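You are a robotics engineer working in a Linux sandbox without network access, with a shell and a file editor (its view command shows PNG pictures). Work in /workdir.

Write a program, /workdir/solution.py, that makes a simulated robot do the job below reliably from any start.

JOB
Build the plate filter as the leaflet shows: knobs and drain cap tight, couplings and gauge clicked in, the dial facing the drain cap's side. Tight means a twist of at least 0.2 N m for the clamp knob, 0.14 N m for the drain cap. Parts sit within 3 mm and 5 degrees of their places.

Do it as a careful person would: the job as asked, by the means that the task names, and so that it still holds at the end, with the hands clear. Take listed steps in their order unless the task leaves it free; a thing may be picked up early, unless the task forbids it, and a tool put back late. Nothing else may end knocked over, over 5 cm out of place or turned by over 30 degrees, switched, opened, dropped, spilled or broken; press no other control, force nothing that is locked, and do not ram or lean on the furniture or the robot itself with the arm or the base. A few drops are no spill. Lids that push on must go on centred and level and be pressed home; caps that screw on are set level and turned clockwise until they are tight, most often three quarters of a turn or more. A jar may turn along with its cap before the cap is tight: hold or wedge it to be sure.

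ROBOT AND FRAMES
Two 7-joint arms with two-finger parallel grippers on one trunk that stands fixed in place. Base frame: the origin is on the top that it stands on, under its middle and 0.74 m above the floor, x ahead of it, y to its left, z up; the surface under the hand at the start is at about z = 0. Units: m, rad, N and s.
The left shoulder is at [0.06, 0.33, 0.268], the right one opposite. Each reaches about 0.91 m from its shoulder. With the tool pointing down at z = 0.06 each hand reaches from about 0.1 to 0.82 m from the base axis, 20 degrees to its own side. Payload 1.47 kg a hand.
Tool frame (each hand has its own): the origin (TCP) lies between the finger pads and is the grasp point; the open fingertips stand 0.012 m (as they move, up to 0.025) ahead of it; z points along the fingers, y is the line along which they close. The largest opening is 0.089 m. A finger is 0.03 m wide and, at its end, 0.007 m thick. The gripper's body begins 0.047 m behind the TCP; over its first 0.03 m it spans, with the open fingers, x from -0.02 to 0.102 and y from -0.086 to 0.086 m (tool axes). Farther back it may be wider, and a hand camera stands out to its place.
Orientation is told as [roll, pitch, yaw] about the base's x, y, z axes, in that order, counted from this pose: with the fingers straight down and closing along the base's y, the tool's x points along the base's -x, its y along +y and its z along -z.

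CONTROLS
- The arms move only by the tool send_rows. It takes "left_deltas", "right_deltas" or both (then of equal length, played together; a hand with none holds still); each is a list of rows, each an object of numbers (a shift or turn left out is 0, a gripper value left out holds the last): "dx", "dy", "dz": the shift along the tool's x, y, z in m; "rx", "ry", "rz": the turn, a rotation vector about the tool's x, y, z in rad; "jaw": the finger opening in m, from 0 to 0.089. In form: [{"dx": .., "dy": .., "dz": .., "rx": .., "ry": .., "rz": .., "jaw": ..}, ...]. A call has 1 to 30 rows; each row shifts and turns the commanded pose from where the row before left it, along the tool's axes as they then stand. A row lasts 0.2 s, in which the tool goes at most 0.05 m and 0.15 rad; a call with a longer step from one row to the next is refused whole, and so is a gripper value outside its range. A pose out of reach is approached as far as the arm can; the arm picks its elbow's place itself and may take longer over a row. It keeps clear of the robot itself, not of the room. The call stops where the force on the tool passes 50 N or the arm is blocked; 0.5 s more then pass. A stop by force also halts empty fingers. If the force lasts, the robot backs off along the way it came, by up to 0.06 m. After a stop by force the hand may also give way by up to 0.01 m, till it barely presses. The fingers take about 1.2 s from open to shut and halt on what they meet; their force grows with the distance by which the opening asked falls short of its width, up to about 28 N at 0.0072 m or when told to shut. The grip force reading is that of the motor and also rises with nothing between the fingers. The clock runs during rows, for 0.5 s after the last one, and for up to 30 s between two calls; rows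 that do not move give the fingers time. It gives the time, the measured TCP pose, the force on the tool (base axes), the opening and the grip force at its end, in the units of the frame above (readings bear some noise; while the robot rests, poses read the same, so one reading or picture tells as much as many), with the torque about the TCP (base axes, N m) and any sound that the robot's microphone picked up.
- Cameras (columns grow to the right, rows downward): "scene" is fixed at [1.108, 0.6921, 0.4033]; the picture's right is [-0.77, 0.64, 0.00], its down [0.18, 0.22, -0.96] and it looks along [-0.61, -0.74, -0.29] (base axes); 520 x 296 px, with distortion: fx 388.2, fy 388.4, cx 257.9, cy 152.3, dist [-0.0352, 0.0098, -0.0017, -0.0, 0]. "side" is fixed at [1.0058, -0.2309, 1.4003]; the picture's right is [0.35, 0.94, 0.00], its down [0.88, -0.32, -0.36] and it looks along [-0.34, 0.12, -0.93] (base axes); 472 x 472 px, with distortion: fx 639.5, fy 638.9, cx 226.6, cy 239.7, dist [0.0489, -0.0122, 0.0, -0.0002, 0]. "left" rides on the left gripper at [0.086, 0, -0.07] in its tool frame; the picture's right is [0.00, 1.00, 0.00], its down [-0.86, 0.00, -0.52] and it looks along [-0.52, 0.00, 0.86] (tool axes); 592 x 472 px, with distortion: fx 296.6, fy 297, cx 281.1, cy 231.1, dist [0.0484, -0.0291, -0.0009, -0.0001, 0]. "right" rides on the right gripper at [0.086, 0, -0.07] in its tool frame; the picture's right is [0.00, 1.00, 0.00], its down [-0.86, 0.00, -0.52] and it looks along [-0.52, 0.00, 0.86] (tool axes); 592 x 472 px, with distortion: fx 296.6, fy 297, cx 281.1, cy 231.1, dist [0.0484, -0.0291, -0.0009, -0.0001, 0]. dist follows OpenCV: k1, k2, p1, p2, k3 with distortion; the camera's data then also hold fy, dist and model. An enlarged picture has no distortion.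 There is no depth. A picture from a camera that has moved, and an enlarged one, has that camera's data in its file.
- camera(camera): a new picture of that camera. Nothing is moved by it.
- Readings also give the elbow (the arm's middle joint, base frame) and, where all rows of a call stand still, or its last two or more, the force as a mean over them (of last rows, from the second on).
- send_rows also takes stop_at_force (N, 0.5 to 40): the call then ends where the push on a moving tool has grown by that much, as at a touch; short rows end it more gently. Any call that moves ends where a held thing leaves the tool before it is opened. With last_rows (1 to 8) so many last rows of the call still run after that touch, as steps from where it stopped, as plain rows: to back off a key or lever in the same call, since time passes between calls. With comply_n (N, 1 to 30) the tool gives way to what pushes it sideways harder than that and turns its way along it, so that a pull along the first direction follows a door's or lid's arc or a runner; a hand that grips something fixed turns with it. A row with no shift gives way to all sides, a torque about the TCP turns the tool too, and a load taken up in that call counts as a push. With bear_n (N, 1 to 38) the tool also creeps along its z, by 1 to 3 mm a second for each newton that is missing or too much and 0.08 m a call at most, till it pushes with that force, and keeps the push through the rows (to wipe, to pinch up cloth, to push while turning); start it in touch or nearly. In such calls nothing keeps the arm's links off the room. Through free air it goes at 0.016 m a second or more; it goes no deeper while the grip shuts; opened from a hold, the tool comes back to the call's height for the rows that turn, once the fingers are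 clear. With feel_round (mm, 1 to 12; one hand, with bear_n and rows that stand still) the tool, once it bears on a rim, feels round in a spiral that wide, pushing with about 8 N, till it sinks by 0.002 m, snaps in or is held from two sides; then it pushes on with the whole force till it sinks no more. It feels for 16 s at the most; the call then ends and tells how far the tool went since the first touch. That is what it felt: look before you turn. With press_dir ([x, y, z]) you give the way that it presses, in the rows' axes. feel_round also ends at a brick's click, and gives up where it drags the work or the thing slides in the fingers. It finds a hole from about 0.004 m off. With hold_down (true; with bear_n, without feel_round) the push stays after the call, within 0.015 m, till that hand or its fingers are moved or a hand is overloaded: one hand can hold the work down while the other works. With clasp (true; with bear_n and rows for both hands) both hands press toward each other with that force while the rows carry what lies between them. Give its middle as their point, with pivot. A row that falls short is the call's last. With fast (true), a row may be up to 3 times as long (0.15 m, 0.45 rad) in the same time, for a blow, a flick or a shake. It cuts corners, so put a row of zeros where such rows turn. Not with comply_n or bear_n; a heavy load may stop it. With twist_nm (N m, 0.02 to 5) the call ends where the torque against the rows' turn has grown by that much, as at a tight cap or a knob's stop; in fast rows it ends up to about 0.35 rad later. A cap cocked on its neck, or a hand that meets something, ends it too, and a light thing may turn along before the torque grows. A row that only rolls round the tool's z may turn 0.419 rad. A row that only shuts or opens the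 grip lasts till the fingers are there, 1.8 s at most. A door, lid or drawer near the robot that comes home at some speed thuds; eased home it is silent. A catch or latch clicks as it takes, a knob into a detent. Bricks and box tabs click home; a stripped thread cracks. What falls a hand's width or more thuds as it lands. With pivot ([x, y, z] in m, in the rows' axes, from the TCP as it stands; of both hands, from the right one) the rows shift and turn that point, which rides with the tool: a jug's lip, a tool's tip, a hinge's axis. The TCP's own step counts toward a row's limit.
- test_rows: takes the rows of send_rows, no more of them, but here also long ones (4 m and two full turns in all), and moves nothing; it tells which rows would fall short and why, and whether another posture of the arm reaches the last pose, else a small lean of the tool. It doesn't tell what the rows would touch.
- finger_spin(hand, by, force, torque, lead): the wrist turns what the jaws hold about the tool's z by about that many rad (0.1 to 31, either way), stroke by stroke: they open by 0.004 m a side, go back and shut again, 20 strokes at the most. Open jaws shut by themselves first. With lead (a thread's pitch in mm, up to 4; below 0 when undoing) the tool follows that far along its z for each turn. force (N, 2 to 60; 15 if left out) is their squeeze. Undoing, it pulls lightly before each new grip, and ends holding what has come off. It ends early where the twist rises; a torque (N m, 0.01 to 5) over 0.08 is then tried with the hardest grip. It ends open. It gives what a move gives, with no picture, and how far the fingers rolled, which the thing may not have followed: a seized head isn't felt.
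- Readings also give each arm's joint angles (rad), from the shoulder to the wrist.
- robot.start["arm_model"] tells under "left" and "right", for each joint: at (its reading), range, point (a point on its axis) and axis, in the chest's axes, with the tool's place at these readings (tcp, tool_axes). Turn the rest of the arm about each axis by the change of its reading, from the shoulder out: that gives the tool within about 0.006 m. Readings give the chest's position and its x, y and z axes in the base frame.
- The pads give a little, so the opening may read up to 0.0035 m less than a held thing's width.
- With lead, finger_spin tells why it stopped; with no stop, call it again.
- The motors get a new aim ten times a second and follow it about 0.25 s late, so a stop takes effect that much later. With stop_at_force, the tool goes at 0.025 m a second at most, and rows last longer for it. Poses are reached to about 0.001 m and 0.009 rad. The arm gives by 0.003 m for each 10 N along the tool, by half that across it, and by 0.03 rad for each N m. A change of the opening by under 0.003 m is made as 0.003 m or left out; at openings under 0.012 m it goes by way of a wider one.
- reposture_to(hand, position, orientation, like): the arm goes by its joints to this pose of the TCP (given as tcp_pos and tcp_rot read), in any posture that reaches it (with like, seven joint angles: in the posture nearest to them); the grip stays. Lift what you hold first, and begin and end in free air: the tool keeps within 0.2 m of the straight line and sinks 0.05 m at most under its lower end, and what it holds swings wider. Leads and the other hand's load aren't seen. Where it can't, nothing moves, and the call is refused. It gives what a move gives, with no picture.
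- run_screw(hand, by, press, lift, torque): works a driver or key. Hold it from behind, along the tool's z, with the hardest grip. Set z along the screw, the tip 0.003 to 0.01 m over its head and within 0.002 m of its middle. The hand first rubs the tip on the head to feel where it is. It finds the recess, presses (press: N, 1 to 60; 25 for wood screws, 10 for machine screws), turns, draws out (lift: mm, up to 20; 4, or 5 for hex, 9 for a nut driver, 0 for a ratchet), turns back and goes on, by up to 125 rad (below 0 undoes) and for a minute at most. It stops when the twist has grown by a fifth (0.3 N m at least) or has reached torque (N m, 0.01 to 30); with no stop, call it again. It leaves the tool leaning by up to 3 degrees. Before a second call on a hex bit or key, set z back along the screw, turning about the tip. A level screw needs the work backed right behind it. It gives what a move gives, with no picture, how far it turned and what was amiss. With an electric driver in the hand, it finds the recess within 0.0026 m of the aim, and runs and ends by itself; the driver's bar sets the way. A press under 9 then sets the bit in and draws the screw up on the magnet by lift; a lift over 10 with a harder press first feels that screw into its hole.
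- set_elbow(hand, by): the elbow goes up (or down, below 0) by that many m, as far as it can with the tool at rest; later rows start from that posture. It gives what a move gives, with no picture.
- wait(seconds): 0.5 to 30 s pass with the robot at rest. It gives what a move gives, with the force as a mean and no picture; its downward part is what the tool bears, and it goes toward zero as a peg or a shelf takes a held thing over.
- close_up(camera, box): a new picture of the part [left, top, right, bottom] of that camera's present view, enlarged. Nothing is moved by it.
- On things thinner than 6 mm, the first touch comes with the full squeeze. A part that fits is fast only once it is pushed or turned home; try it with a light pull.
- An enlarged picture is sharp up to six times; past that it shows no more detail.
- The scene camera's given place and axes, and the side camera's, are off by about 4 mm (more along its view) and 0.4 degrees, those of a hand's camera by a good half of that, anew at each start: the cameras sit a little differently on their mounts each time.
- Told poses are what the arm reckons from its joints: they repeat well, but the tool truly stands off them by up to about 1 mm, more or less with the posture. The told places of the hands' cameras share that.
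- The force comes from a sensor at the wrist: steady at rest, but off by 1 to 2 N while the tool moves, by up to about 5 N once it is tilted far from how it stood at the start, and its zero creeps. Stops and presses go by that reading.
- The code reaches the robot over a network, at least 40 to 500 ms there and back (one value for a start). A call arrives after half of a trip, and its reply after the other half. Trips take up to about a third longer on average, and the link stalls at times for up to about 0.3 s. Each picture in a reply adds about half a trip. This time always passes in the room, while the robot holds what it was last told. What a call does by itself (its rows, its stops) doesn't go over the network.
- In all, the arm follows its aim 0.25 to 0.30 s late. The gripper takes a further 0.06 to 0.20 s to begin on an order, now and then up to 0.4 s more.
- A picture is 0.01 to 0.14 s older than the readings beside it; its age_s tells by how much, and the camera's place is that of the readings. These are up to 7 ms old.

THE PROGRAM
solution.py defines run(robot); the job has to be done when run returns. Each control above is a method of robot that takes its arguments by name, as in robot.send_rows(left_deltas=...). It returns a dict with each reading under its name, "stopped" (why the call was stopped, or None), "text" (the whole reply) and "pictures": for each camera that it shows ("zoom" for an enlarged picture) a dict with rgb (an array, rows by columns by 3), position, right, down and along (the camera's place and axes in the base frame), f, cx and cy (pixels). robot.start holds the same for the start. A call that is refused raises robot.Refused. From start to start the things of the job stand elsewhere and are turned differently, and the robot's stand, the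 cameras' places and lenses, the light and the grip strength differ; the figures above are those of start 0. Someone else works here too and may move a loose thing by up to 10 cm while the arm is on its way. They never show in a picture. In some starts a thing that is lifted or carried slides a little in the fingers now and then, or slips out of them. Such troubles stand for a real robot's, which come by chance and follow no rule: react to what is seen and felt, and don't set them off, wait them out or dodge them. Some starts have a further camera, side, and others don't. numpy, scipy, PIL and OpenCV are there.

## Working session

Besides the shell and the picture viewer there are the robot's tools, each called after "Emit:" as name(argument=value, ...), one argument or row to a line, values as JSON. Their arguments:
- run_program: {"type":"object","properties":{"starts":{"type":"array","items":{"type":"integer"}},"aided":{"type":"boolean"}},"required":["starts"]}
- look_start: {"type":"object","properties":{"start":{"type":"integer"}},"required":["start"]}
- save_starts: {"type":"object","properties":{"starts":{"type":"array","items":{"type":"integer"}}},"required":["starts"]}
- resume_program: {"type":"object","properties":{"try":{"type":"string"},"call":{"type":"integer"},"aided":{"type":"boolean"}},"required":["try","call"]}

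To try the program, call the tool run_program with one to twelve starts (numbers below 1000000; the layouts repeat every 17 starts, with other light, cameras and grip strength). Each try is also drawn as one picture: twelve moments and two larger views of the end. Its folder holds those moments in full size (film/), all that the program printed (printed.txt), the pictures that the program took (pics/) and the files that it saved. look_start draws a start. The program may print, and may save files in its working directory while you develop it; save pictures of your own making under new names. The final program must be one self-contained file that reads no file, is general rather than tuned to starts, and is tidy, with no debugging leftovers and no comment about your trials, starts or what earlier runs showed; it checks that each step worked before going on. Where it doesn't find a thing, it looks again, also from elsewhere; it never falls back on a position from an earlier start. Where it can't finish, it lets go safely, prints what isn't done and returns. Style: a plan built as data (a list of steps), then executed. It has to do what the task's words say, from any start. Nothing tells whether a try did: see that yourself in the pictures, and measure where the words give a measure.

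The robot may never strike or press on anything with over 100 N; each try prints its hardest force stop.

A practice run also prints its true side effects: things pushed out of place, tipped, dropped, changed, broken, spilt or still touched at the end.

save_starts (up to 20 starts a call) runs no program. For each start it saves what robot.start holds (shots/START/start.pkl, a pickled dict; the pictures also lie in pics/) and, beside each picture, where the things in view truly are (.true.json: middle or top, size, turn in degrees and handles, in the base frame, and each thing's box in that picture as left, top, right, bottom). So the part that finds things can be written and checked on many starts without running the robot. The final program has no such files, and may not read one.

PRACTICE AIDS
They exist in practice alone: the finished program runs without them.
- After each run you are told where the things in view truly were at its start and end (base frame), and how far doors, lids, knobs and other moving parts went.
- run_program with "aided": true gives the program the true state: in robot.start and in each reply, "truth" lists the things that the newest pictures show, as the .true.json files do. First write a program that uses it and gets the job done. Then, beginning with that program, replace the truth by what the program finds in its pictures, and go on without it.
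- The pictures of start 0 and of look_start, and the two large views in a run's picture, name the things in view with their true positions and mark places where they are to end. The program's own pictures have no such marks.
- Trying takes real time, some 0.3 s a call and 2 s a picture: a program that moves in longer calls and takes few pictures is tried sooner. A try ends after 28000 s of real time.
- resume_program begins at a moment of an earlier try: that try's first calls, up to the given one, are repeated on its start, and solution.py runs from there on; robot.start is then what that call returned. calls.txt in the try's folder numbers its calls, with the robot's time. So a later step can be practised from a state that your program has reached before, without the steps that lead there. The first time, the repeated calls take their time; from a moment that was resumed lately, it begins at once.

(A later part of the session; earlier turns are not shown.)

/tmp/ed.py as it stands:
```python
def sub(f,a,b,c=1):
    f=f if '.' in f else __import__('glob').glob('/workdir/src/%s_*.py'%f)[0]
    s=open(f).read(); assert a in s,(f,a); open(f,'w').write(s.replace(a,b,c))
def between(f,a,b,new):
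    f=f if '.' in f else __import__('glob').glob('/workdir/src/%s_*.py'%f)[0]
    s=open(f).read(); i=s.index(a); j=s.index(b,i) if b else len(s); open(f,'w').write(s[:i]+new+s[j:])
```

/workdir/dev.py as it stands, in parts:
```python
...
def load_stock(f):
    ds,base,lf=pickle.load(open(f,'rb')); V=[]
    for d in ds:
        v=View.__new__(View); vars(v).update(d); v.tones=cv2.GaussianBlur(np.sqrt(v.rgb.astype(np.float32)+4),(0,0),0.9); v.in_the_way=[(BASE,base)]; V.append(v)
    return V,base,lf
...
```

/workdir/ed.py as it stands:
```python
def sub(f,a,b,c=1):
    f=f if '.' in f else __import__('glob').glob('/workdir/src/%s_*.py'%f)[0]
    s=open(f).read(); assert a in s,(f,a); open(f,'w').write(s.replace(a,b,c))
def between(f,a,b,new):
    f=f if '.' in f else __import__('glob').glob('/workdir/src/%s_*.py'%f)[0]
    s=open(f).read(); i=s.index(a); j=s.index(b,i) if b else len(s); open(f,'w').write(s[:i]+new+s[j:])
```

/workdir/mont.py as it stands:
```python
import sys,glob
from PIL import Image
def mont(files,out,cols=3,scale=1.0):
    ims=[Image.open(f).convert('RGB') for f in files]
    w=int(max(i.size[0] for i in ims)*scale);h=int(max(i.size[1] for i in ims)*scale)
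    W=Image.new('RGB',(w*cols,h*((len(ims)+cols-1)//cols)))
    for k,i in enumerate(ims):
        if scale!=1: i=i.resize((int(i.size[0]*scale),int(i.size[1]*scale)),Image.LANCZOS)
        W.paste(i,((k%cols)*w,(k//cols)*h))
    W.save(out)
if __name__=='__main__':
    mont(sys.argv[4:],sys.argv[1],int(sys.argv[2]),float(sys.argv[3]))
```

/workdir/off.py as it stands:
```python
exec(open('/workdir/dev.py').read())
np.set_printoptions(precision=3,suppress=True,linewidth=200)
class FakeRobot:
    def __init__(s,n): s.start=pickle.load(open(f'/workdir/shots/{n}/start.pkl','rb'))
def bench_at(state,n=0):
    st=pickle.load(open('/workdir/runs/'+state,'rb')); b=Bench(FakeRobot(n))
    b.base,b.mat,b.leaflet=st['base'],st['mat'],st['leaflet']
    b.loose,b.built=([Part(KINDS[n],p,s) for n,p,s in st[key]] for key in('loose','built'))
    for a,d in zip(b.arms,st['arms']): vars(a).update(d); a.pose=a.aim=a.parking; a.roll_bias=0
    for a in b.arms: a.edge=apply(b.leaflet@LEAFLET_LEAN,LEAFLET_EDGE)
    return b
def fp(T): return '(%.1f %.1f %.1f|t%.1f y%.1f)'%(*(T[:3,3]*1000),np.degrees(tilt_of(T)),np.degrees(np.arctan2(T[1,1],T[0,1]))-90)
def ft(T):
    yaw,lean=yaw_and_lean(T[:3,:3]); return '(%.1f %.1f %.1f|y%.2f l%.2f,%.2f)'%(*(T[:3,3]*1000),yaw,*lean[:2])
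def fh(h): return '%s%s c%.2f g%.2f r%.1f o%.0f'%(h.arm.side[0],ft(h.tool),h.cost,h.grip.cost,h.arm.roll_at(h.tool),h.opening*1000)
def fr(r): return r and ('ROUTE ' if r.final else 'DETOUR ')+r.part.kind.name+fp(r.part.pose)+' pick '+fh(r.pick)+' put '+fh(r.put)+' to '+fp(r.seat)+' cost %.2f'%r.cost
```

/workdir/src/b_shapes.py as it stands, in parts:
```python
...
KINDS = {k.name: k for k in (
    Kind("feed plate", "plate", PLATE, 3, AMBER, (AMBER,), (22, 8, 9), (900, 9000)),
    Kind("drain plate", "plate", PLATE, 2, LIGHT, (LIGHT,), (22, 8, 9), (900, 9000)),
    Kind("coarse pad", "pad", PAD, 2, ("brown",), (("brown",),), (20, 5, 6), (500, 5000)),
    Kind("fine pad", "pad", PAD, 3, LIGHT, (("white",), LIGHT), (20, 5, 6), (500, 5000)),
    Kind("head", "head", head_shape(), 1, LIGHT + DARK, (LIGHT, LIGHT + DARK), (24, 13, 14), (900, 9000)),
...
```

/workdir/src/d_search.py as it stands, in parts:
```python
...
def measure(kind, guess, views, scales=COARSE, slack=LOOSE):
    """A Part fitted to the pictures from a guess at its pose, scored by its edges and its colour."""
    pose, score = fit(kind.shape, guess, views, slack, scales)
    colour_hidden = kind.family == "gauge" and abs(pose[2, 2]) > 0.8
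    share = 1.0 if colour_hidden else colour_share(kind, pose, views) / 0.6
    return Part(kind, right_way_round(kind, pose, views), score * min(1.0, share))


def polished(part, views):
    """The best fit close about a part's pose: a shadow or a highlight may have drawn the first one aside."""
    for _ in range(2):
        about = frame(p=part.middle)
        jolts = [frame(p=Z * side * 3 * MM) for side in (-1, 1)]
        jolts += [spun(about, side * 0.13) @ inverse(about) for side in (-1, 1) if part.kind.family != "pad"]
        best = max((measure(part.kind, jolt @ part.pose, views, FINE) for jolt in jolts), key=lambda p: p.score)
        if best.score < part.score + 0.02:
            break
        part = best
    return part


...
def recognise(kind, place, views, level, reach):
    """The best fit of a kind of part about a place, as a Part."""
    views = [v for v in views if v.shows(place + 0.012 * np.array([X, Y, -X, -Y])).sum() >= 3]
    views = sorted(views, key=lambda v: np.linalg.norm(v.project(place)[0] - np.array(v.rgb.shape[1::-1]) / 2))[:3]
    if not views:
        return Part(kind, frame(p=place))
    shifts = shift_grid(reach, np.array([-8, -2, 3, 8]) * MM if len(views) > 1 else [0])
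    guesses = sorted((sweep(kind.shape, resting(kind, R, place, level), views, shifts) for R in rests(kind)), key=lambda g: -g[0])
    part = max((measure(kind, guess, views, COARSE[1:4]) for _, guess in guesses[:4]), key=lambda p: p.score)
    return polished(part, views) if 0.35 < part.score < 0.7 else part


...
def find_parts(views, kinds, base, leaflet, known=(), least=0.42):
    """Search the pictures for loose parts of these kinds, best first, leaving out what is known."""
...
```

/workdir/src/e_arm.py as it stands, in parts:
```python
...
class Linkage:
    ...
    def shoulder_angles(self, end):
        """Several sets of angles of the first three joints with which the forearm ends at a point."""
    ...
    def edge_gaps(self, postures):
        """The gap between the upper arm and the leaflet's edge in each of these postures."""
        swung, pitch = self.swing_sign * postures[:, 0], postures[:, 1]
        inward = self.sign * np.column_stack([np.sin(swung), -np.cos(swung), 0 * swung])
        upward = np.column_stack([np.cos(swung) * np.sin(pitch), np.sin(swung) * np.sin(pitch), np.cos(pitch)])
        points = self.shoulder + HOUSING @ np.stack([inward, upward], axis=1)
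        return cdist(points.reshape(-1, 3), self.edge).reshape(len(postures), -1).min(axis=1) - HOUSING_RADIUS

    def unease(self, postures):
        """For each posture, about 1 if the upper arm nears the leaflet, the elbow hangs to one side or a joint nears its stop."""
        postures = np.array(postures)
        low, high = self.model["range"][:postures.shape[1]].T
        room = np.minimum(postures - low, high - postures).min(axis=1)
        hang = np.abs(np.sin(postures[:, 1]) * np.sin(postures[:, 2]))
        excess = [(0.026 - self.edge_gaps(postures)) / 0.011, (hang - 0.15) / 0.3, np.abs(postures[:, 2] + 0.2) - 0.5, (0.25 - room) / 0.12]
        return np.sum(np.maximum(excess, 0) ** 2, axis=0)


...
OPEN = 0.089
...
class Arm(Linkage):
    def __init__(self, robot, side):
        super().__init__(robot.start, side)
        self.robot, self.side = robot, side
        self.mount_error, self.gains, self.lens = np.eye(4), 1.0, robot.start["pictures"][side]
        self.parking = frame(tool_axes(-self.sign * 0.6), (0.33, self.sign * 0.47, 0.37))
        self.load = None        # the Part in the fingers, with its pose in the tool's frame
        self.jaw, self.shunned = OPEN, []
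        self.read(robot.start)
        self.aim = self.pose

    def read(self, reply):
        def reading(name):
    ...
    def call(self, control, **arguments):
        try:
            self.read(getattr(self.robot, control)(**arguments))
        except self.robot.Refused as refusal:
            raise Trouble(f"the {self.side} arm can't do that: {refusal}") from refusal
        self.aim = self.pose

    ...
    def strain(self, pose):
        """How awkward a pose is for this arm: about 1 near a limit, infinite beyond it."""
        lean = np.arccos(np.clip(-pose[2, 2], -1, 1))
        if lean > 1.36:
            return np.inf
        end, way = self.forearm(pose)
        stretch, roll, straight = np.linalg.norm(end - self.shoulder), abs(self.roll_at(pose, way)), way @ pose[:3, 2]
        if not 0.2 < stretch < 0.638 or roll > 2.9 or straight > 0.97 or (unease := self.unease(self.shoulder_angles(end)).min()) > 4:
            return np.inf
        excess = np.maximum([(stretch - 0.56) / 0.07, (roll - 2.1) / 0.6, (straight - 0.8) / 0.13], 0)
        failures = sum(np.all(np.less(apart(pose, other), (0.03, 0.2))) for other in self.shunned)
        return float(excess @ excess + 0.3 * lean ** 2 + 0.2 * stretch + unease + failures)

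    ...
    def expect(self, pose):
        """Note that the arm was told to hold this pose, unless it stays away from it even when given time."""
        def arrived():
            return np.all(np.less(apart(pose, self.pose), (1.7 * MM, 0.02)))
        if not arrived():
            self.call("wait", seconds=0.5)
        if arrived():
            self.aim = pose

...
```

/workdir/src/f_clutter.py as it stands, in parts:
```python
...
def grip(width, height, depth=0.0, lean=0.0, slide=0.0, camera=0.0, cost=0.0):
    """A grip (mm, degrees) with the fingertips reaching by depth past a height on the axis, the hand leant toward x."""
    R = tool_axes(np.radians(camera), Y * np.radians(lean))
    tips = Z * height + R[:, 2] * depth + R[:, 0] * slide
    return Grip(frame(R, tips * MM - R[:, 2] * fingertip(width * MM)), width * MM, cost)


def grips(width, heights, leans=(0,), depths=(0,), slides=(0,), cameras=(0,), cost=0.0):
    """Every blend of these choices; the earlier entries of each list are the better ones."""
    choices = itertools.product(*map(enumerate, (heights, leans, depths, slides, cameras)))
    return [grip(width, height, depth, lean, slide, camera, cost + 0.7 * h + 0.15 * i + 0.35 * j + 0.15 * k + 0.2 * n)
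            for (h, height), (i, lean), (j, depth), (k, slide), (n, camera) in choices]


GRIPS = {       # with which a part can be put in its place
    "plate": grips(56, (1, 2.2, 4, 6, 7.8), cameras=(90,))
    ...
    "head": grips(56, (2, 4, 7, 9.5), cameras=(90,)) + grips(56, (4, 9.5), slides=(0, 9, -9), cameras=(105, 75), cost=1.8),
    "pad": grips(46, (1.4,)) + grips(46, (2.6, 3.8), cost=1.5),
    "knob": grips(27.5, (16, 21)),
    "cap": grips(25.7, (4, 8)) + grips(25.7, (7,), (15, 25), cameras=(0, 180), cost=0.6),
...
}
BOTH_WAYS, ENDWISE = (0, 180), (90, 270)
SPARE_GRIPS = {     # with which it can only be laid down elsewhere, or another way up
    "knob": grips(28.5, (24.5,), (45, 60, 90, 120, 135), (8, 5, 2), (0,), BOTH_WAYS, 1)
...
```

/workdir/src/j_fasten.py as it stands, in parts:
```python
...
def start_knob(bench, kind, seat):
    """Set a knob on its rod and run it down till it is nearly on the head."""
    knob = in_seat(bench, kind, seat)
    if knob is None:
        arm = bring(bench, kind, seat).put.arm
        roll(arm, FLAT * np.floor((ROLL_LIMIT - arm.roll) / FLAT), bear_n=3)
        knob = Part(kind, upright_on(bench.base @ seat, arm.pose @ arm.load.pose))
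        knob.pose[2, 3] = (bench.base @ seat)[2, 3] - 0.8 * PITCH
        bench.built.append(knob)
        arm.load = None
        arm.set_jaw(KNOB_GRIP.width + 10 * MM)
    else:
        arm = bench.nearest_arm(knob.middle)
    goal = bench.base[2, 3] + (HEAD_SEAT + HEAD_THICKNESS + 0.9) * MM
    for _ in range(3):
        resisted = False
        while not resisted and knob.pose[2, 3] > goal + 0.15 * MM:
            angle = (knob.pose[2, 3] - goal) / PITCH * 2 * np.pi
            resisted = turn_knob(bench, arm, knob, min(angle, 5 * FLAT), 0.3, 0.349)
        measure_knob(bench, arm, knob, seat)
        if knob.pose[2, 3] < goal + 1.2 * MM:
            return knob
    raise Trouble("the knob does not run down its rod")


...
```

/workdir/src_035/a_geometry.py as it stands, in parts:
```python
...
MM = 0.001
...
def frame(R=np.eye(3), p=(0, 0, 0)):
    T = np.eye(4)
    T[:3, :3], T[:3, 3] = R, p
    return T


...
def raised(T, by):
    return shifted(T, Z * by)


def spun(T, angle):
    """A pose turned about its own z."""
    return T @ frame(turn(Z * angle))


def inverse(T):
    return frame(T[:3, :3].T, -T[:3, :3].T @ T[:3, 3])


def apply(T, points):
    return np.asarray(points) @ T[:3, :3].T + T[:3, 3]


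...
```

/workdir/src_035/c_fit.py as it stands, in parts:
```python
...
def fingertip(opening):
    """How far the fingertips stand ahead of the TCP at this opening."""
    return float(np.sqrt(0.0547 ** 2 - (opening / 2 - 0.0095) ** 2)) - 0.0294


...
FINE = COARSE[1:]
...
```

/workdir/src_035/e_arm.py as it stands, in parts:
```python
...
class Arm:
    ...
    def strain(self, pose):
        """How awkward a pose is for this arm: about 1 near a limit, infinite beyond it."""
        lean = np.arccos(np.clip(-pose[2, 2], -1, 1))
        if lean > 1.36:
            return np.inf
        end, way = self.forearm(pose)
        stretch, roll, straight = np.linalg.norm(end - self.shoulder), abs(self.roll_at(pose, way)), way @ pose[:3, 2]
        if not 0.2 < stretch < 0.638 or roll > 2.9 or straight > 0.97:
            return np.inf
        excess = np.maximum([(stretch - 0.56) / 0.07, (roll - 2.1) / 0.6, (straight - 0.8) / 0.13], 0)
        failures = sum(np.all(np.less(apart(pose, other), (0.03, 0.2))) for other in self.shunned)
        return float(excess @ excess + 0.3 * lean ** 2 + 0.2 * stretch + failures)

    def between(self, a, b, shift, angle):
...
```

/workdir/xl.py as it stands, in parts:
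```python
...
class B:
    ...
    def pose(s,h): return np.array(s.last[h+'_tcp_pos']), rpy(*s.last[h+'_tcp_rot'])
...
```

View /workdir/v/a.png

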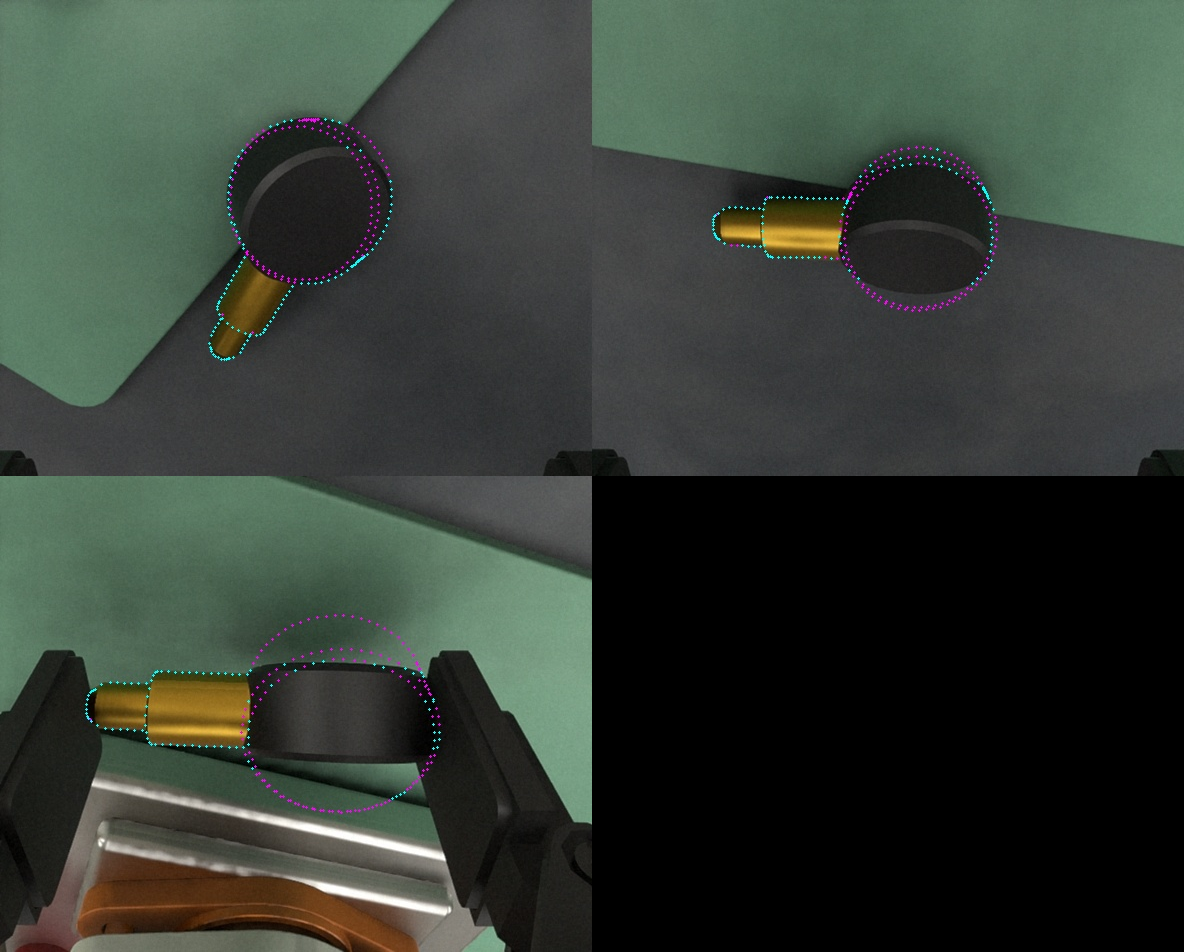

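```bash
cd /workdir && cp -r src src_036 && python - <<'E'
from ed import *
sub('d','''        jolts = [frame(p=Z * side * 3 * MM) for side in (-1, 1)]
        jolts += [spun(about, side * 0.13) @ inverse(about) for side in (-1, 1) if part.kind.family != "pad"]
        best = max((measure(part.kind, jolt @ part.pose, views, FINE) for jolt in jolts), key=lambda p: p.score)
''','''        guesses = [raised(part.pose, side * 3 * MM) for side in (-1, 1)]
        guesses += [spun(about, side * 0.13) @ inverse(about) @ part.pose for side in (-1, 1) if part.kind.family != "pad"]
        guesses += [spun(part.pose, side * 0.4) for side in (-1, 1) if part.kind.family == "gauge"]
        best = max((measure(part.kind, guess, views, FINE) for guess in guesses), key=lambda p: p.score)
''')
sub('d','if 0.35 < part.score < 0.7','if 0.3 < part.score < 0.7')
E
cat > /tmp/c4.py <<'E'
exec(open('/workdir/off.py').read())
for f in sorted(glob.glob('runs/036_start16/stock*.pkl'))+sorted(glob.glob('runs/035_start16/stock*.pkl')):
    V,base,lf=load_stock(f); t=time.time()
    P=find_parts(V,[KINDS['gauge']],base,lf,least=0.2); print(f,[(round(p.score,2),fp(p.pose),p.pose[2,:3].round(2)) for p in P],time.time()-t)
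E
python /tmp/c4.py; grep -h "stock cpu" runs/036_start*/dbg.txt | grep -v "MISSING \[\]" | cut -c1-80; for s in 0 4 5 7 8 10 11 13 14 15 16; do echo $s $(grep -m1 "stock cpu" runs/036_start$s/dbg.txt | grep -o "[a-z]* 0\.[0-5][0-9] ([^)]*)" | tr '\n' ' '); done
```

```text
runs/036_start16/stock0106.pkl [(0.71, '(361.8 387.8 9.8|t86.5 y-82.6)', array([-0.86,  0.5 ,  0.06]))] 1.32436203956604
runs/036_start16/stock0141.pkl [(0.64, '(364.1 387.7 14.3|t87.2 y-83.5)', array([-0.86,  0.51,  0.05]))] 1.1812434196472168
runs/036_start16/stock1031.pkl [(0.75, '(355.0 387.3 9.7|t84.8 y-76.3)', array([-0.91,  0.41,  0.09]))] 2.218859910964966
runs/035_start16/stock0085.pkl [(0.44, '(362.1 387.0 14.2|t88.7 y-81.8)', array([-0.96,  0.28,  0.02]))] 1.195457935333252
runs/035_start16/stock0117.pkl [(0.3, '(363.0 387.5 12.9|t91.1 y-82.8)', array([-1.  , -0.02, -0.02]))] 0.8198933601379395
 106   108  230 stock cpu20.9 MISSING ['gauge'] fine pad 0.92 (566.3 249.2 14.7|
 141   155  279 stock cpu0.5 MISSING ['gauge'] fine pad 0.92 (566.3 249.2 14.7|t
0 cap 0.58 (591.6 287.1 10.2|t11.0 y-3.1) coupling 0.57 (661.3 -28.2 21.0|t91.0 y-236.7) knob 0.53 (711.0 141.6 -1.0|t3.2 y24.7) coupling 0.52 (615.3 -59.6 17.3|t89.5 y-35.0)
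4 cap 0.58 (527.1 204.1 8.2|t2.1 y-0.0) head 0.56 (435.7 -269.9 14.4|t1.0 y-0.6) knob 0.52 (630.5 -91.6 5.5|t0.7 y8.3) coupling 0.47 (369.9 79.6 14.8|t91.6 y-44.4) coupling 0.42 (644.3 -17.7 14.4|t87.2 y-126.2)
5 knob 0.59 (697.3 58.6 8.4|t0.1 y19.8) knob 0.54 (383.1 -12.3 10.2|t0.4 y25.1) coupling 0.52 (597.4 -21.7 16.7|t88.0 y9.0) coupling 0.51 (528.9 104.8 17.4|t89.4 y-162.7) gauge 0.49 (369.1 144.3 16.7|t95.3 y-264.1)
7 knob 0.59 (422.6 -37.0 8.2|t0.5 y16.4)
8 coupling 0.55 (425.9 220.7 18.6|t90.3 y60.2) coupling 0.53 (444.1 174.1 18.1|t91.9 y29.8) knob 0.51 (406.8 68.0 8.1|t1.1 y24.7)
10 knob 0.58 (434.7 71.3 6.5|t0.3 y23.0) coupling 0.56 (637.3 -38.0 18.5|t91.4 y-95.6) coupling 0.52 (388.4 -85.3 17.2|t89.9 y78.1)
11 coupling 0.59 (619.6 -82.0 17.4|t89.1 y-14.4) cap 0.56 (531.1 207.2 9.7|t1.7 y-0.1) coupling 0.46 (401.9 53.3 10.1|t87.3 y-162.4)
13 knob 0.59 (485.6 78.4 8.0|t2.1 y17.8) head 0.56 (427.7 -305.5 12.4|t9.7 y-262.9) knob 0.50 (679.5 -83.5 8.9|t0.5 y37.2) coupling 0.47 (377.3 -115.6 19.9|t91.5 y59.8) coupling 0.43 (599.3 -18.0 18.7|t89.6 y9.1)
14 cap 0.57 (513.3 211.2 9.0|t3.6 y-1.7) pad 0.56 (564.4 70.2 13.0|t8.0 y0.1) pad 0.56 (642.8 68.8 17.2|t6.2 y-2.9) gauge 0.55 (383.1 259.5 17.5|t89.5 y-73.9) knob 0.51 (482.2 139.7 9.8|t4.4 y-0.7) knob 0.49 (429.0 -37.5 9.6|t0.4 y52.2) coupling 0.49 (406.8 -2.1 21.8|t87.0 y46.5) coupling 0.48 (720.6 174.1 8.1|t86.3 y-84.6)
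15 knob 0.54 (654.2 20.0 8.7|t0.2 y35.4) coupling 0.53 (370.3 110.3 17.1|t87.5 y-2.8) coupling 0.51 (374.2 211.9 19.0|t91.1 y-80.3)
16 knob 0.58 (373.4 121.6 8.1|t0.6 y9.4) coupling 0.53 (418.9 215.9 18.5|t92.0 y36.7) coupling 0.53 (383.4 -1.6 18.0|t91.0 y-24.8)
```

```bash
cd /workdir && cat > sc.py <<'E'
import re,glob,sys,collections
D=collections.defaultdict(list)
for run in sorted(glob.glob('/workdir/runs/%s_start*'%sys.argv[1])):
    best={}
    for l in open(run+'/dbg.txt'):
        m=re.match(r'\s*(\d+)\s+\d+\s+\d+\s+(polished|sight|check_load|check_base|calibrate|recover_base) ([a-z ]*?) ?(\d\.\d\d) ',l)
        if '=== STEP' in l: step=l.split('STEP')[1].split(None,1)[1].strip()
        if m:
            kind=m[3] or next((k for k in('pad','plate','gauge','head','knob','cap','coupling') if k in step.split(' in ')[0].split(' on ')[0]),'')
            k=(m[2],kind.split()[-1] if kind else '',m[1]); best[k]=max(best.get(k,0),float(m[4]))
    for k,v in best.items(): D[k[:2]].append((v,run.split('start')[1]+'@'+k[2]))
for k in sorted(D):
    v=sorted(D[k]); print(*k,'n',len(v),'med',v[len(v)//2][0],'low',*['%.2f(%s)'%x for x in v[:6]])
E
python sc.py 036
```

```text
calibrate  n 24 med 0.72 low 0.57(14@37) 0.62(14@76) 0.64(4@80) 0.65(13@37) 0.65(16@31) 0.69(10@74)
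check_base cap n 22 med 0.7 low 0.58(10@892) 0.62(13@798) 0.63(4@733) 0.64(0@715) 0.64(11@700) 0.65(14@852)
check_base coupling n 44 med 0.65 low 0.52(14@1033) 0.53(10@1048) 0.55(11@906) 0.55(13@1008) 0.55(14@1011) 0.55(16@977)
check_base gauge n 11 med 0.68 low 0.53(14@1081) 0.60(5@980) 0.60(7@969) 0.62(15@971) 0.67(0@914) 0.68(10@1085)
check_base head n 11 med 0.77 low 0.72(4@447) 0.73(14@552) 0.74(10@609) 0.75(13@509) 0.76(16@488) 0.77(11@421)
check_base knob n 22 med 0.74 low 0.60(4@549) 0.61(10@638) 0.61(4@481) 0.62(13@619) 0.67(7@447) 0.68(11@526)
check_base pad n 56 med 0.74 low 0.68(13@248) 0.68(14@335) 0.68(14@462) 0.69(13@146) 0.69(13@313) 0.69(13@420)
check_base plate n 63 med 0.79 low 0.69(10@105) 0.69(4@112) 0.72(13@112) 0.72(4@175) 0.73(4@242) 0.73(4@387)
check_load cap n 11 med 0.77 low 0.68(14@830) 0.74(13@776) 0.75(7@695) 0.76(4@718) 0.77(0@696) 0.77(10@872)
check_load coupling n 31 med 0.77 low 0.59(13@919) 0.63(5@788) 0.63(7@795) 0.63(8@864) 0.64(11@772) 0.67(16@923)
check_load gauge n 17 med 0.65 low 0.30(16@1076) 0.34(16@1104) 0.37(16@1047) 0.63(10@1084) 0.63(11@962) 0.64(14@1080)
check_load head n 11 med 0.76 low 0.64(4@446) 0.65(10@608) 0.66(13@508) 0.70(0@418) 0.73(5@417) 0.76(14@551)
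check_load knob n 22 med 0.74 low 0.65(14@580) 0.68(14@655) 0.69(11@525) 0.72(10@637) 0.72(5@525) 0.72(7@518)
check_load pad n 56 med 0.73 low 0.58(13@419) 0.62(11@323) 0.64(0@329) 0.64(5@327) 0.66(8@152) 0.67(11@264)
check_load plate n 63 med 0.77 low 0.68(10@200) 0.69(10@235) 0.70(10@164) 0.70(10@426) 0.72(4@241) 0.73(10@298)
polished cap n 11 med 0.78 low 0.71(14@817) 0.75(5@682) 0.77(11@676) 0.77(7@684) 0.78(13@767) 0.78(16@740)
polished coupling n 34 med 0.61 low 0.03(13@955) 0.46(4@857) 0.48(14@1000) 0.53(13@935) 0.53(5@781) 0.54(16@854)
polished gauge n 17 med 0.71 low 0.00(15@939) 0.38(16@1039) 0.59(4@938) 0.60(5@962) 0.62(14@1065) 0.64(13@1034)
polished head n 13 med 0.65 low 0.03(10@579) 0.40(10@544) 0.57(14@541) 0.63(4@439) 0.64(10@601) 0.65(0@410)
polished knob n 22 med 0.65 low 0.38(14@648) 0.48(14@569) 0.51(16@576) 0.55(0@519) 0.60(11@438) 0.60(4@466)
polished pad n 88 med 0.81 low 0.55(13@408) 0.61(14@510) 0.64(14@323) 0.68(13@199) 0.68(14@129) 0.69(11@133)
polished plate n 59 med 0.76 low 0.49(16@217) 0.51(14@481) 0.53(14@292) 0.56(14@355) 0.59(11@286) 0.60(16@290)
sight cap n 22 med 0.78 low 0.76(13@789) 0.76(13@850) 0.76(16@822) 0.77(10@948) 0.77(8@785) 0.78(0@708)
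sight coupling n 23 med 0.73 low 0.19(5@884) 0.44(10@986) 0.64(11@823) 0.66(4@829) 0.68(13@885) 0.68(16@883)
sight gauge n 40 med 0.62 low 0.15(16@998) 0.56(14@1098) 0.58(14@1106) 0.59(11@977) 0.59(11@979) 0.59(11@996)
sight head n 11 med 0.73 low 0.54(10@620) 0.54(4@458) 0.57(13@522) 0.61(0@431) 0.61(5@427) 0.73(11@432)
sight knob n 44 med 0.7 low 0.57(13@757) 0.61(13@752) 0.61(4@694) 0.61(4@700) 0.64(14@807) 0.65(0@673)
sight pad n 65 med 0.85 low 0.00(13@219) 0.58(13@386) 0.59(5@339) 0.61(4@360) 0.66(14@346) 0.67(14@149)
sight plate n 57 med 0.77 low 0.69(13@189) 0.69(13@356) 0.69(4@322) 0.71(10@440) 0.72(10@314) 0.72(5@308)
```

```bash
cd /workdir; grep -h "^ 648 \|^ 569 " runs/036_start14/dbg.txt | cut -c1-200;  grep -h "^ 986 " runs/036_start10/dbg.txt | cut -c1-200; grep -h "^ 217 " runs/036_start16/dbg.txt | cut -c1-200; python mont.py v/a.png 2 0.62 $(ls runs/036_start14/fits/0648_exam* | tail -1) $(ls runs/036_start14/fits/0569_exam* | tail -1) $(ls runs/036_start4/fits/0857_exam* | tail -1) $(ls runs/036_start14/fits/1000_exam* | tail -1) $(ls runs/036_start16/fits/0217_exam* | tail -1) $(ls runs/036_start10/fits/0544_exam* | tail -1) $(ls runs/036_start10/fits/0986_sight* | tail -1) $(ls runs/036_start14/fits/0037_cal* | tail -1)
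```

```text
 569   685 1149 examine knob 0.47 (483.2 139.9 8.5|t3.0 y-0.3) d [ 0.2 -0.7 -1.3] nv 2
 569   685 1149 examine knob 0.48 (483.2 139.8 8.6|t2.8 y59.5) d [-0.1  0.  -0.3] nv 2
 569   685 1149 polished knob 0.48 (483.2 139.8 8.6|t2.8 y59.5) cpu0.1
 569   685 1149 ROUTE knob (483.2 139.8 8.6|t2.8 y59.5) pick l(484.8 138.5 49.7|y1.038 l0.032,0.037) c0.08 r-1.5 o42 put l(498.7 -121.9 171.6|y1.041 l-0.000,-0.000) c0.21 r-1.9 o34 g0.00 cpu0.0
 648   822 1333 examine knob 0.38 (429.0 -38.5 9.5|t3.2 y52.6) d [-0.8 -0.5 -0.2] nv 2
 648   822 1333 examine knob 0.38 (429.4 -38.6 8.7|t3.3 y-6.7) d [ 0.1 -0.1 -0.3] nv 2
 648   822 1334 polished knob 0.38 (429.0 -38.5 9.5|t3.2 y52.6) cpu0.2
 648   822 1334 ROUTE knob (429.0 -38.5 9.5|t3.2 y52.6) pick r(427.2 -37.1 50.6|y3.012 l-0.035,-0.044) c0.08 r-2.1 o42 put r(499.4 -38.1 171.6|y2.613 l-0.000,-0.000) c0.12 r-1.9 o34 g0.00 cpu0.0
 986  1678 2387 sight red coupling 0.44 (566.3 -144.3 34.5|t3.8 y-80.9) d [0.3 0.  0.8] nv 1
 986  1678 2387 === STEP 18 red coupling clicked in
 217   247  418 examine drain plate 0.49 (634.8 -314.4 14.8|t1.3 y0.1) d [-0.   1.8 -1.1] nv 2
 217   247  418 examine drain plate 0.49 (634.8 -314.4 14.8|t0.9 y0.1) d [ 0.   0.1 -0. ] nv 2
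 217   247  418 polished drain plate 0.49 (634.8 -314.4 14.8|t1.3 y0.1) cpu0.1
 217   247  418 ROUTE drain plate (634.8 -314.4 14.8|t0.0 y0.1) pick r(634.8 -314.4 37.9|y1.573 l-0.000,-0.000) c0.10 r-1.4 o71 put r(500.0 18.8 74.8|y1.570 l-0.000,-0.000) c0.23 r-0.8 o63 g0.00 cpu0.
```

View /workdir/v/a.png

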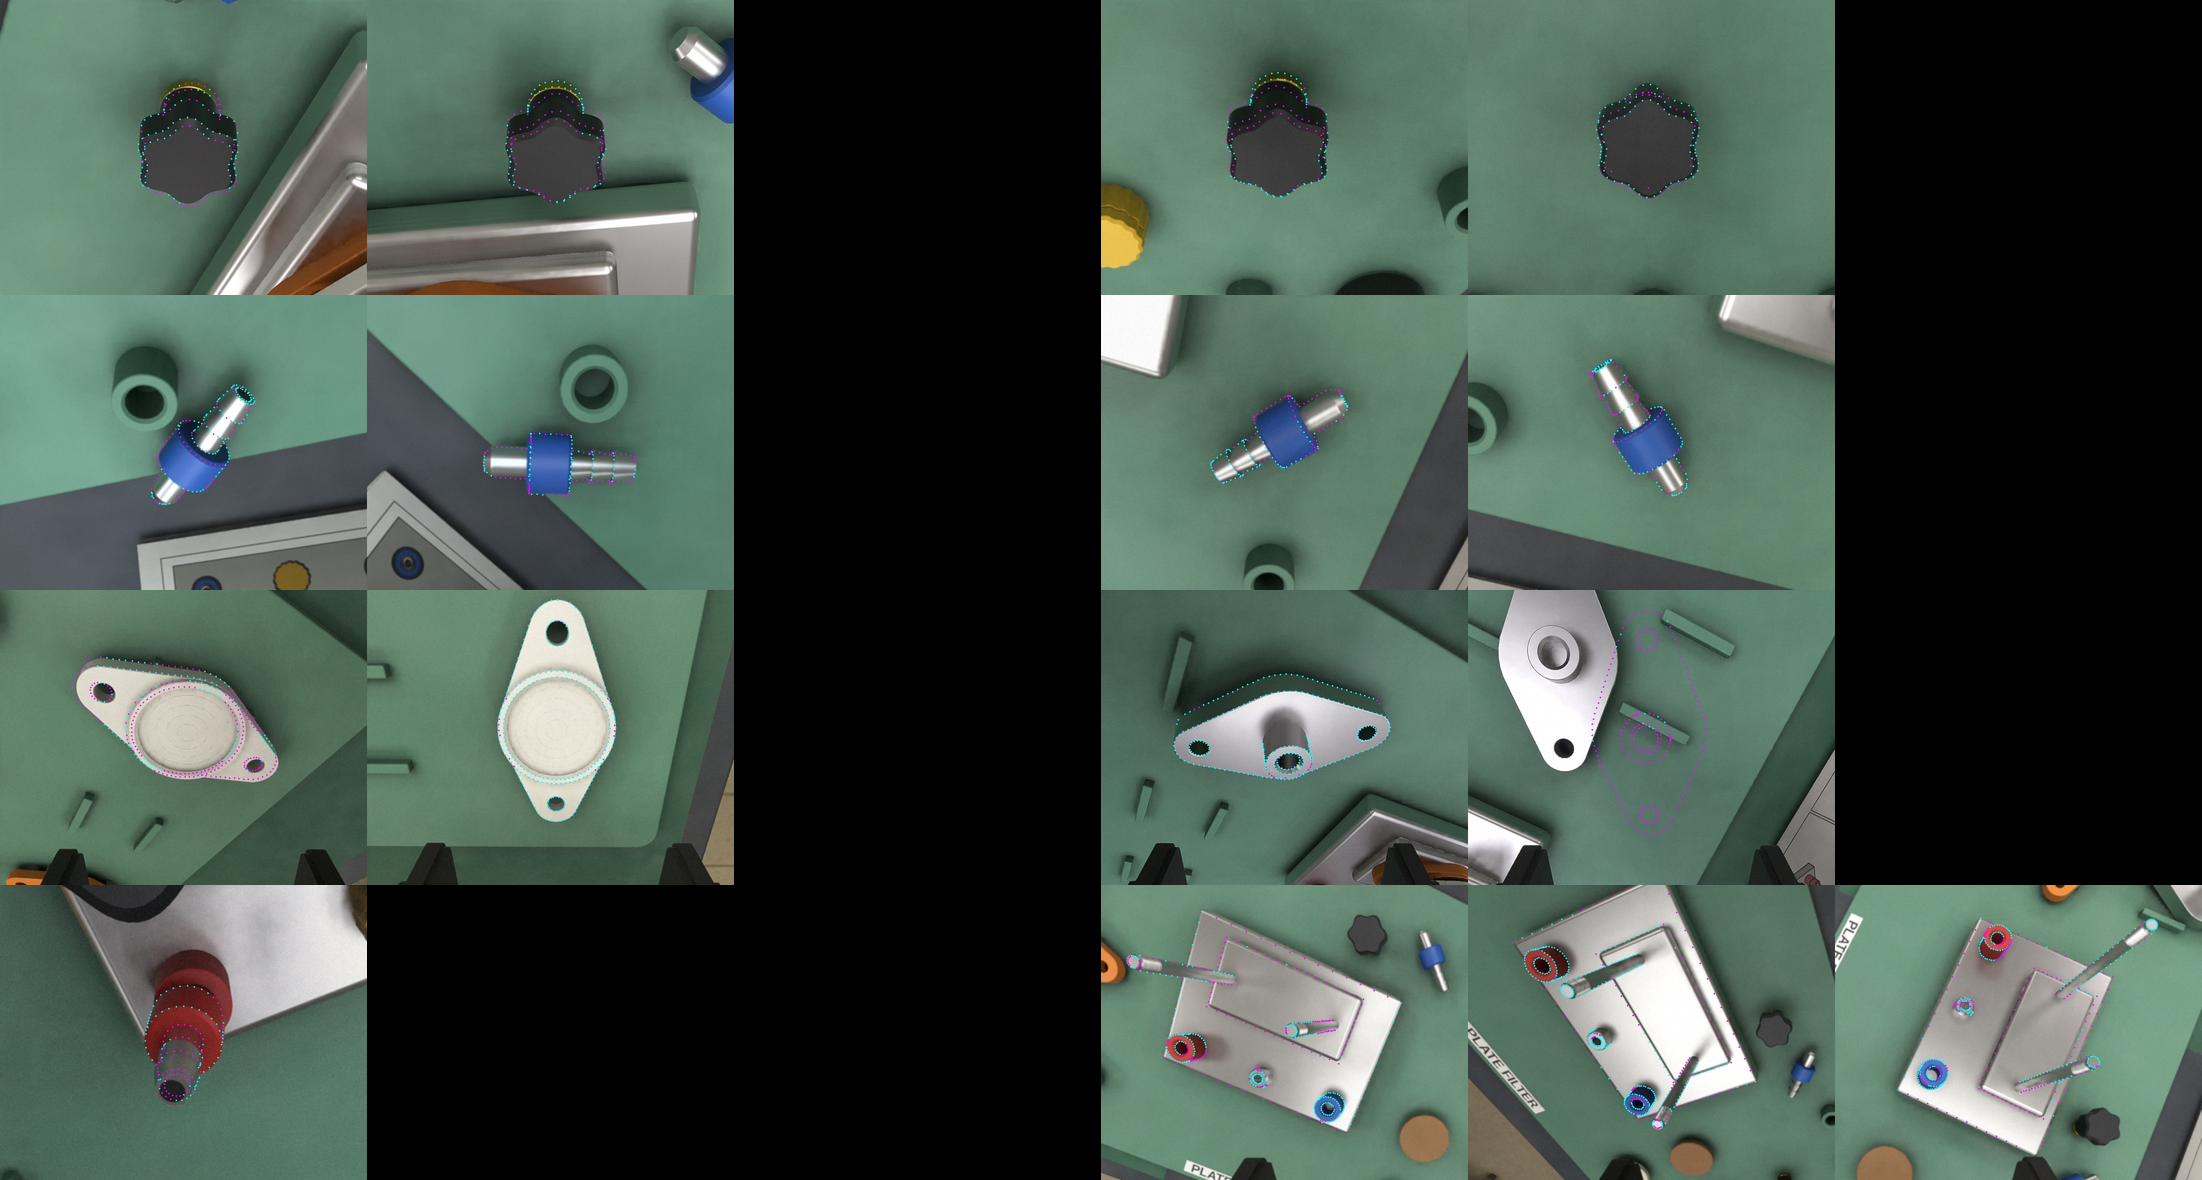

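```bash
cd /workdir; head -30 runs/036_start14/calls.txt | cut -c1-150; python - <<'E'
import json,glob,re,numpy as np
for s in (14,16,12,13,10,0,4,7):
    run=f'runs/036_start{s}'
    fs=sorted(glob.glob(run+'/pics/*_zoom.json')); J=[json.load(open(f)) for f in fs[:45]]
    d=[np.linalg.norm(np.array(a['position'])-b['position'])*1000 for a,b in zip(J,J[1:])]
    print(s,'ages',np.round([j.get('age_s',-1) for j in J[:5]],2),'creep',np.round([x for x in d if x<5],2))
E
```

```text
1 0.8 s send_rows
2 1.9 s send_rows
3 3.2 s reposture_to
4 6.3 s send_rows
5 7.5 s reposture_to
6 9.6 s send_rows
7 12.7 s send_rows
8 13.8 s reposture_to
9 16.9 s send_rows
10 17.0 s close_up
11 17.2 s close_up
12 17.4 s close_up
13 17.7 s test_rows
14 18.7 s reposture_to
15 22.0 s send_rows
16 23.4 s reposture_to
17 25.8 s send_rows
18 25.9 s close_up
19 26.1 s test_rows
20 28.2 s send_rows
21 28.3 s close_up
22 28.5 s test_rows
23 30.4 s send_rows
24 31.6 s send_rows
25 31.8 s close_up
26 32.0 s test_rows
27 34.2 s send_rows
28 34.4 s close_up
29 34.5 s test_rows
30 36.6 s send_rows
14 ages [0.09 0.1  0.1  0.1  0.09] creep [0.22 0.1  0.2  0.1  0.3  0.2  0.24 0.32 0.14 4.07 2.05 1.41 0.1  3.86
 1.59 1.14]
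16 ages [0.11 0.12 0.12 0.12 0.1 ] creep [0.2  0.1  0.3  0.37 0.22 0.14 0.28 0.   1.32 0.36 1.83 0.28 0.1  0.1
 0.32 0.1 ]
12 ages [0.05 0.04 0.02 0.04 0.03] creep [0.14 0.   0.17 0.14 0.51 0.51 0.1  0.1  0.32 0.17 0.1  0.1  1.93 1.33
 0.1  0.17 2.1  0.22]
13 ages [0.04 0.05 0.05 0.05 0.03] creep [0.22 0.14 0.57 0.37 0.42 0.1  0.3  0.   0.73 2.02]
10 ages [0.05 0.05 0.02 0.04 0.04] creep [0.   0.1  0.45 0.24 0.14 0.14 0.17 0.42 0.1  1.86 0.94 0.   1.52 1.43]
0 ages [0.05 0.04 0.04 0.04 0.05] creep [0.14 0.1  0.17 0.1  0.   0.14 0.   0.51 0.14 1.62 2.44 0.1  1.24 1.91
 2.32]
4 ages [0.11 0.1  0.08 0.09 0.1 ] creep [0.14 0.24 0.24 0.54 0.1  0.32 0.22 0.22 0.22 0.37 0.79 0.   0.97 0.88
 1.76 0.44 0.14]
7 ages [0.02 0.04 0.04 0.04 0.05] creep [0.1  0.14 0.36 0.5  0.41 0.2  0.2  1.3  2.57 0.32 0.14 0.24 0.61]
```

```bash
cd /workdir && python - <<'E'
from ed import *
# rest before pictures
sub('e','''        self.jaw, self.shunned = OPEN, []
''','''        self.jaw, self.shunned, self.rested = OPEN, [], True
''')
sub('e','''        self.aim = self.pose

    def send(''','''        self.aim, self.rested = self.pose, False

    def rest(self):
        """Let the arm come quite to rest."""
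        if not self.rested:
            aim = self.aim
            self.call("wait", seconds=0.5)
            self.aim, self.rested = aim, True

    def send(''')
sub('e','''            self.call("wait", seconds=0.5)
        if arrived():''','''            self.rest()
        if arrived():''')
sub('e','''        for _ in range(3):
            zoom = self''','''        self.rest()
        for _ in range(3):
            zoom = self''')
# the leaflet's edge
sub('e','''        excess = [(0.026 - self.edge_gaps(postures)) / 0.011, (hang - 0.15) / 0.3, np.abs(postures[:, 2] + 0.2) - 0.5, (0.25 - room) / 0.12]
''','''        gap, twisted = self.edge_gaps(postures), np.abs(postures[:, 2] + 0.2)
        excess = [(0.026 - gap) / 0.011, (0.007 - gap) / 0.004, (hang - 0.15) / 0.3, twisted - 0.5, (0.25 - room) / 0.12]
''')
sub('e','''        if not 0.2 < stretch < 0.638 or roll > 2.9 or straight > 0.97 or (unease := self.unease(self.shoulder_angles(end)).min()) > 4:
            return np.inf
''','''        if not 0.2 < stretch < 0.638 or roll > 2.9 or straight > 0.97:
            return np.inf
        unease = self.unease(self.shoulder_angles(end)).min()
        if unease > 20:
            return np.inf
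''')
sub('f','''    "pad": grips(46, (1.4,)) + grips(46, (2.6, 3.8), cost=1.5),
''','''    "pad": grips(46, (1.4,)) + grips(46, (2.6, 3.8), cost=1.5) + grips(46, (2.2,), (18, 28), (0,), (-12,), BOTH_WAYS, 1.6),
''')
sub('f','BOTH_WAYS, ENDWISE = (0, 180), (90, 270)\n','')
sub('f','GRIPS = {       # with','BOTH_WAYS, ENDWISE = (0, 180), (90, 270)\nGRIPS = {       # with')
E
cat > /tmp/c5.py <<'E'
exec(open('/workdir/off.py').read())
for lean in (18,28):
  for cam in (0,180):
    for slide in (-12,12):
        g=grip(46,2.2,0,lean,slide,cam); t=fingertip(0.046)
        print(lean,cam,slide,(apply(g.tool,[(s*.015,0,t) for s in(-1,1)])*1000).round(1).tolist())
E
python /tmp/c5.py
```

```text
18 0 -12 [[-25.7, 0.0, 10.5], [2.9, -0.0, 1.3]]
18 0 12 [[-2.9, 0.0, 3.1], [25.7, -0.0, -6.1]]
18 180 -12 [[25.7, -0.0, -6.1], [-2.9, 0.0, 3.1]]
18 180 12 [[2.9, -0.0, 1.3], [-25.7, 0.0, 10.5]]
28 0 -12 [[-23.8, 0.0, 14.9], [2.6, -0.0, 0.8]]
28 0 12 [[-2.6, 0.0, 3.6], [23.8, -0.0, -10.5]]
28 180 -12 [[23.8, -0.0, -10.5], [-2.6, 0.0, 3.6]]
28 180 12 [[2.6, -0.0, 0.8], [-23.8, 0.0, 14.9]]
```

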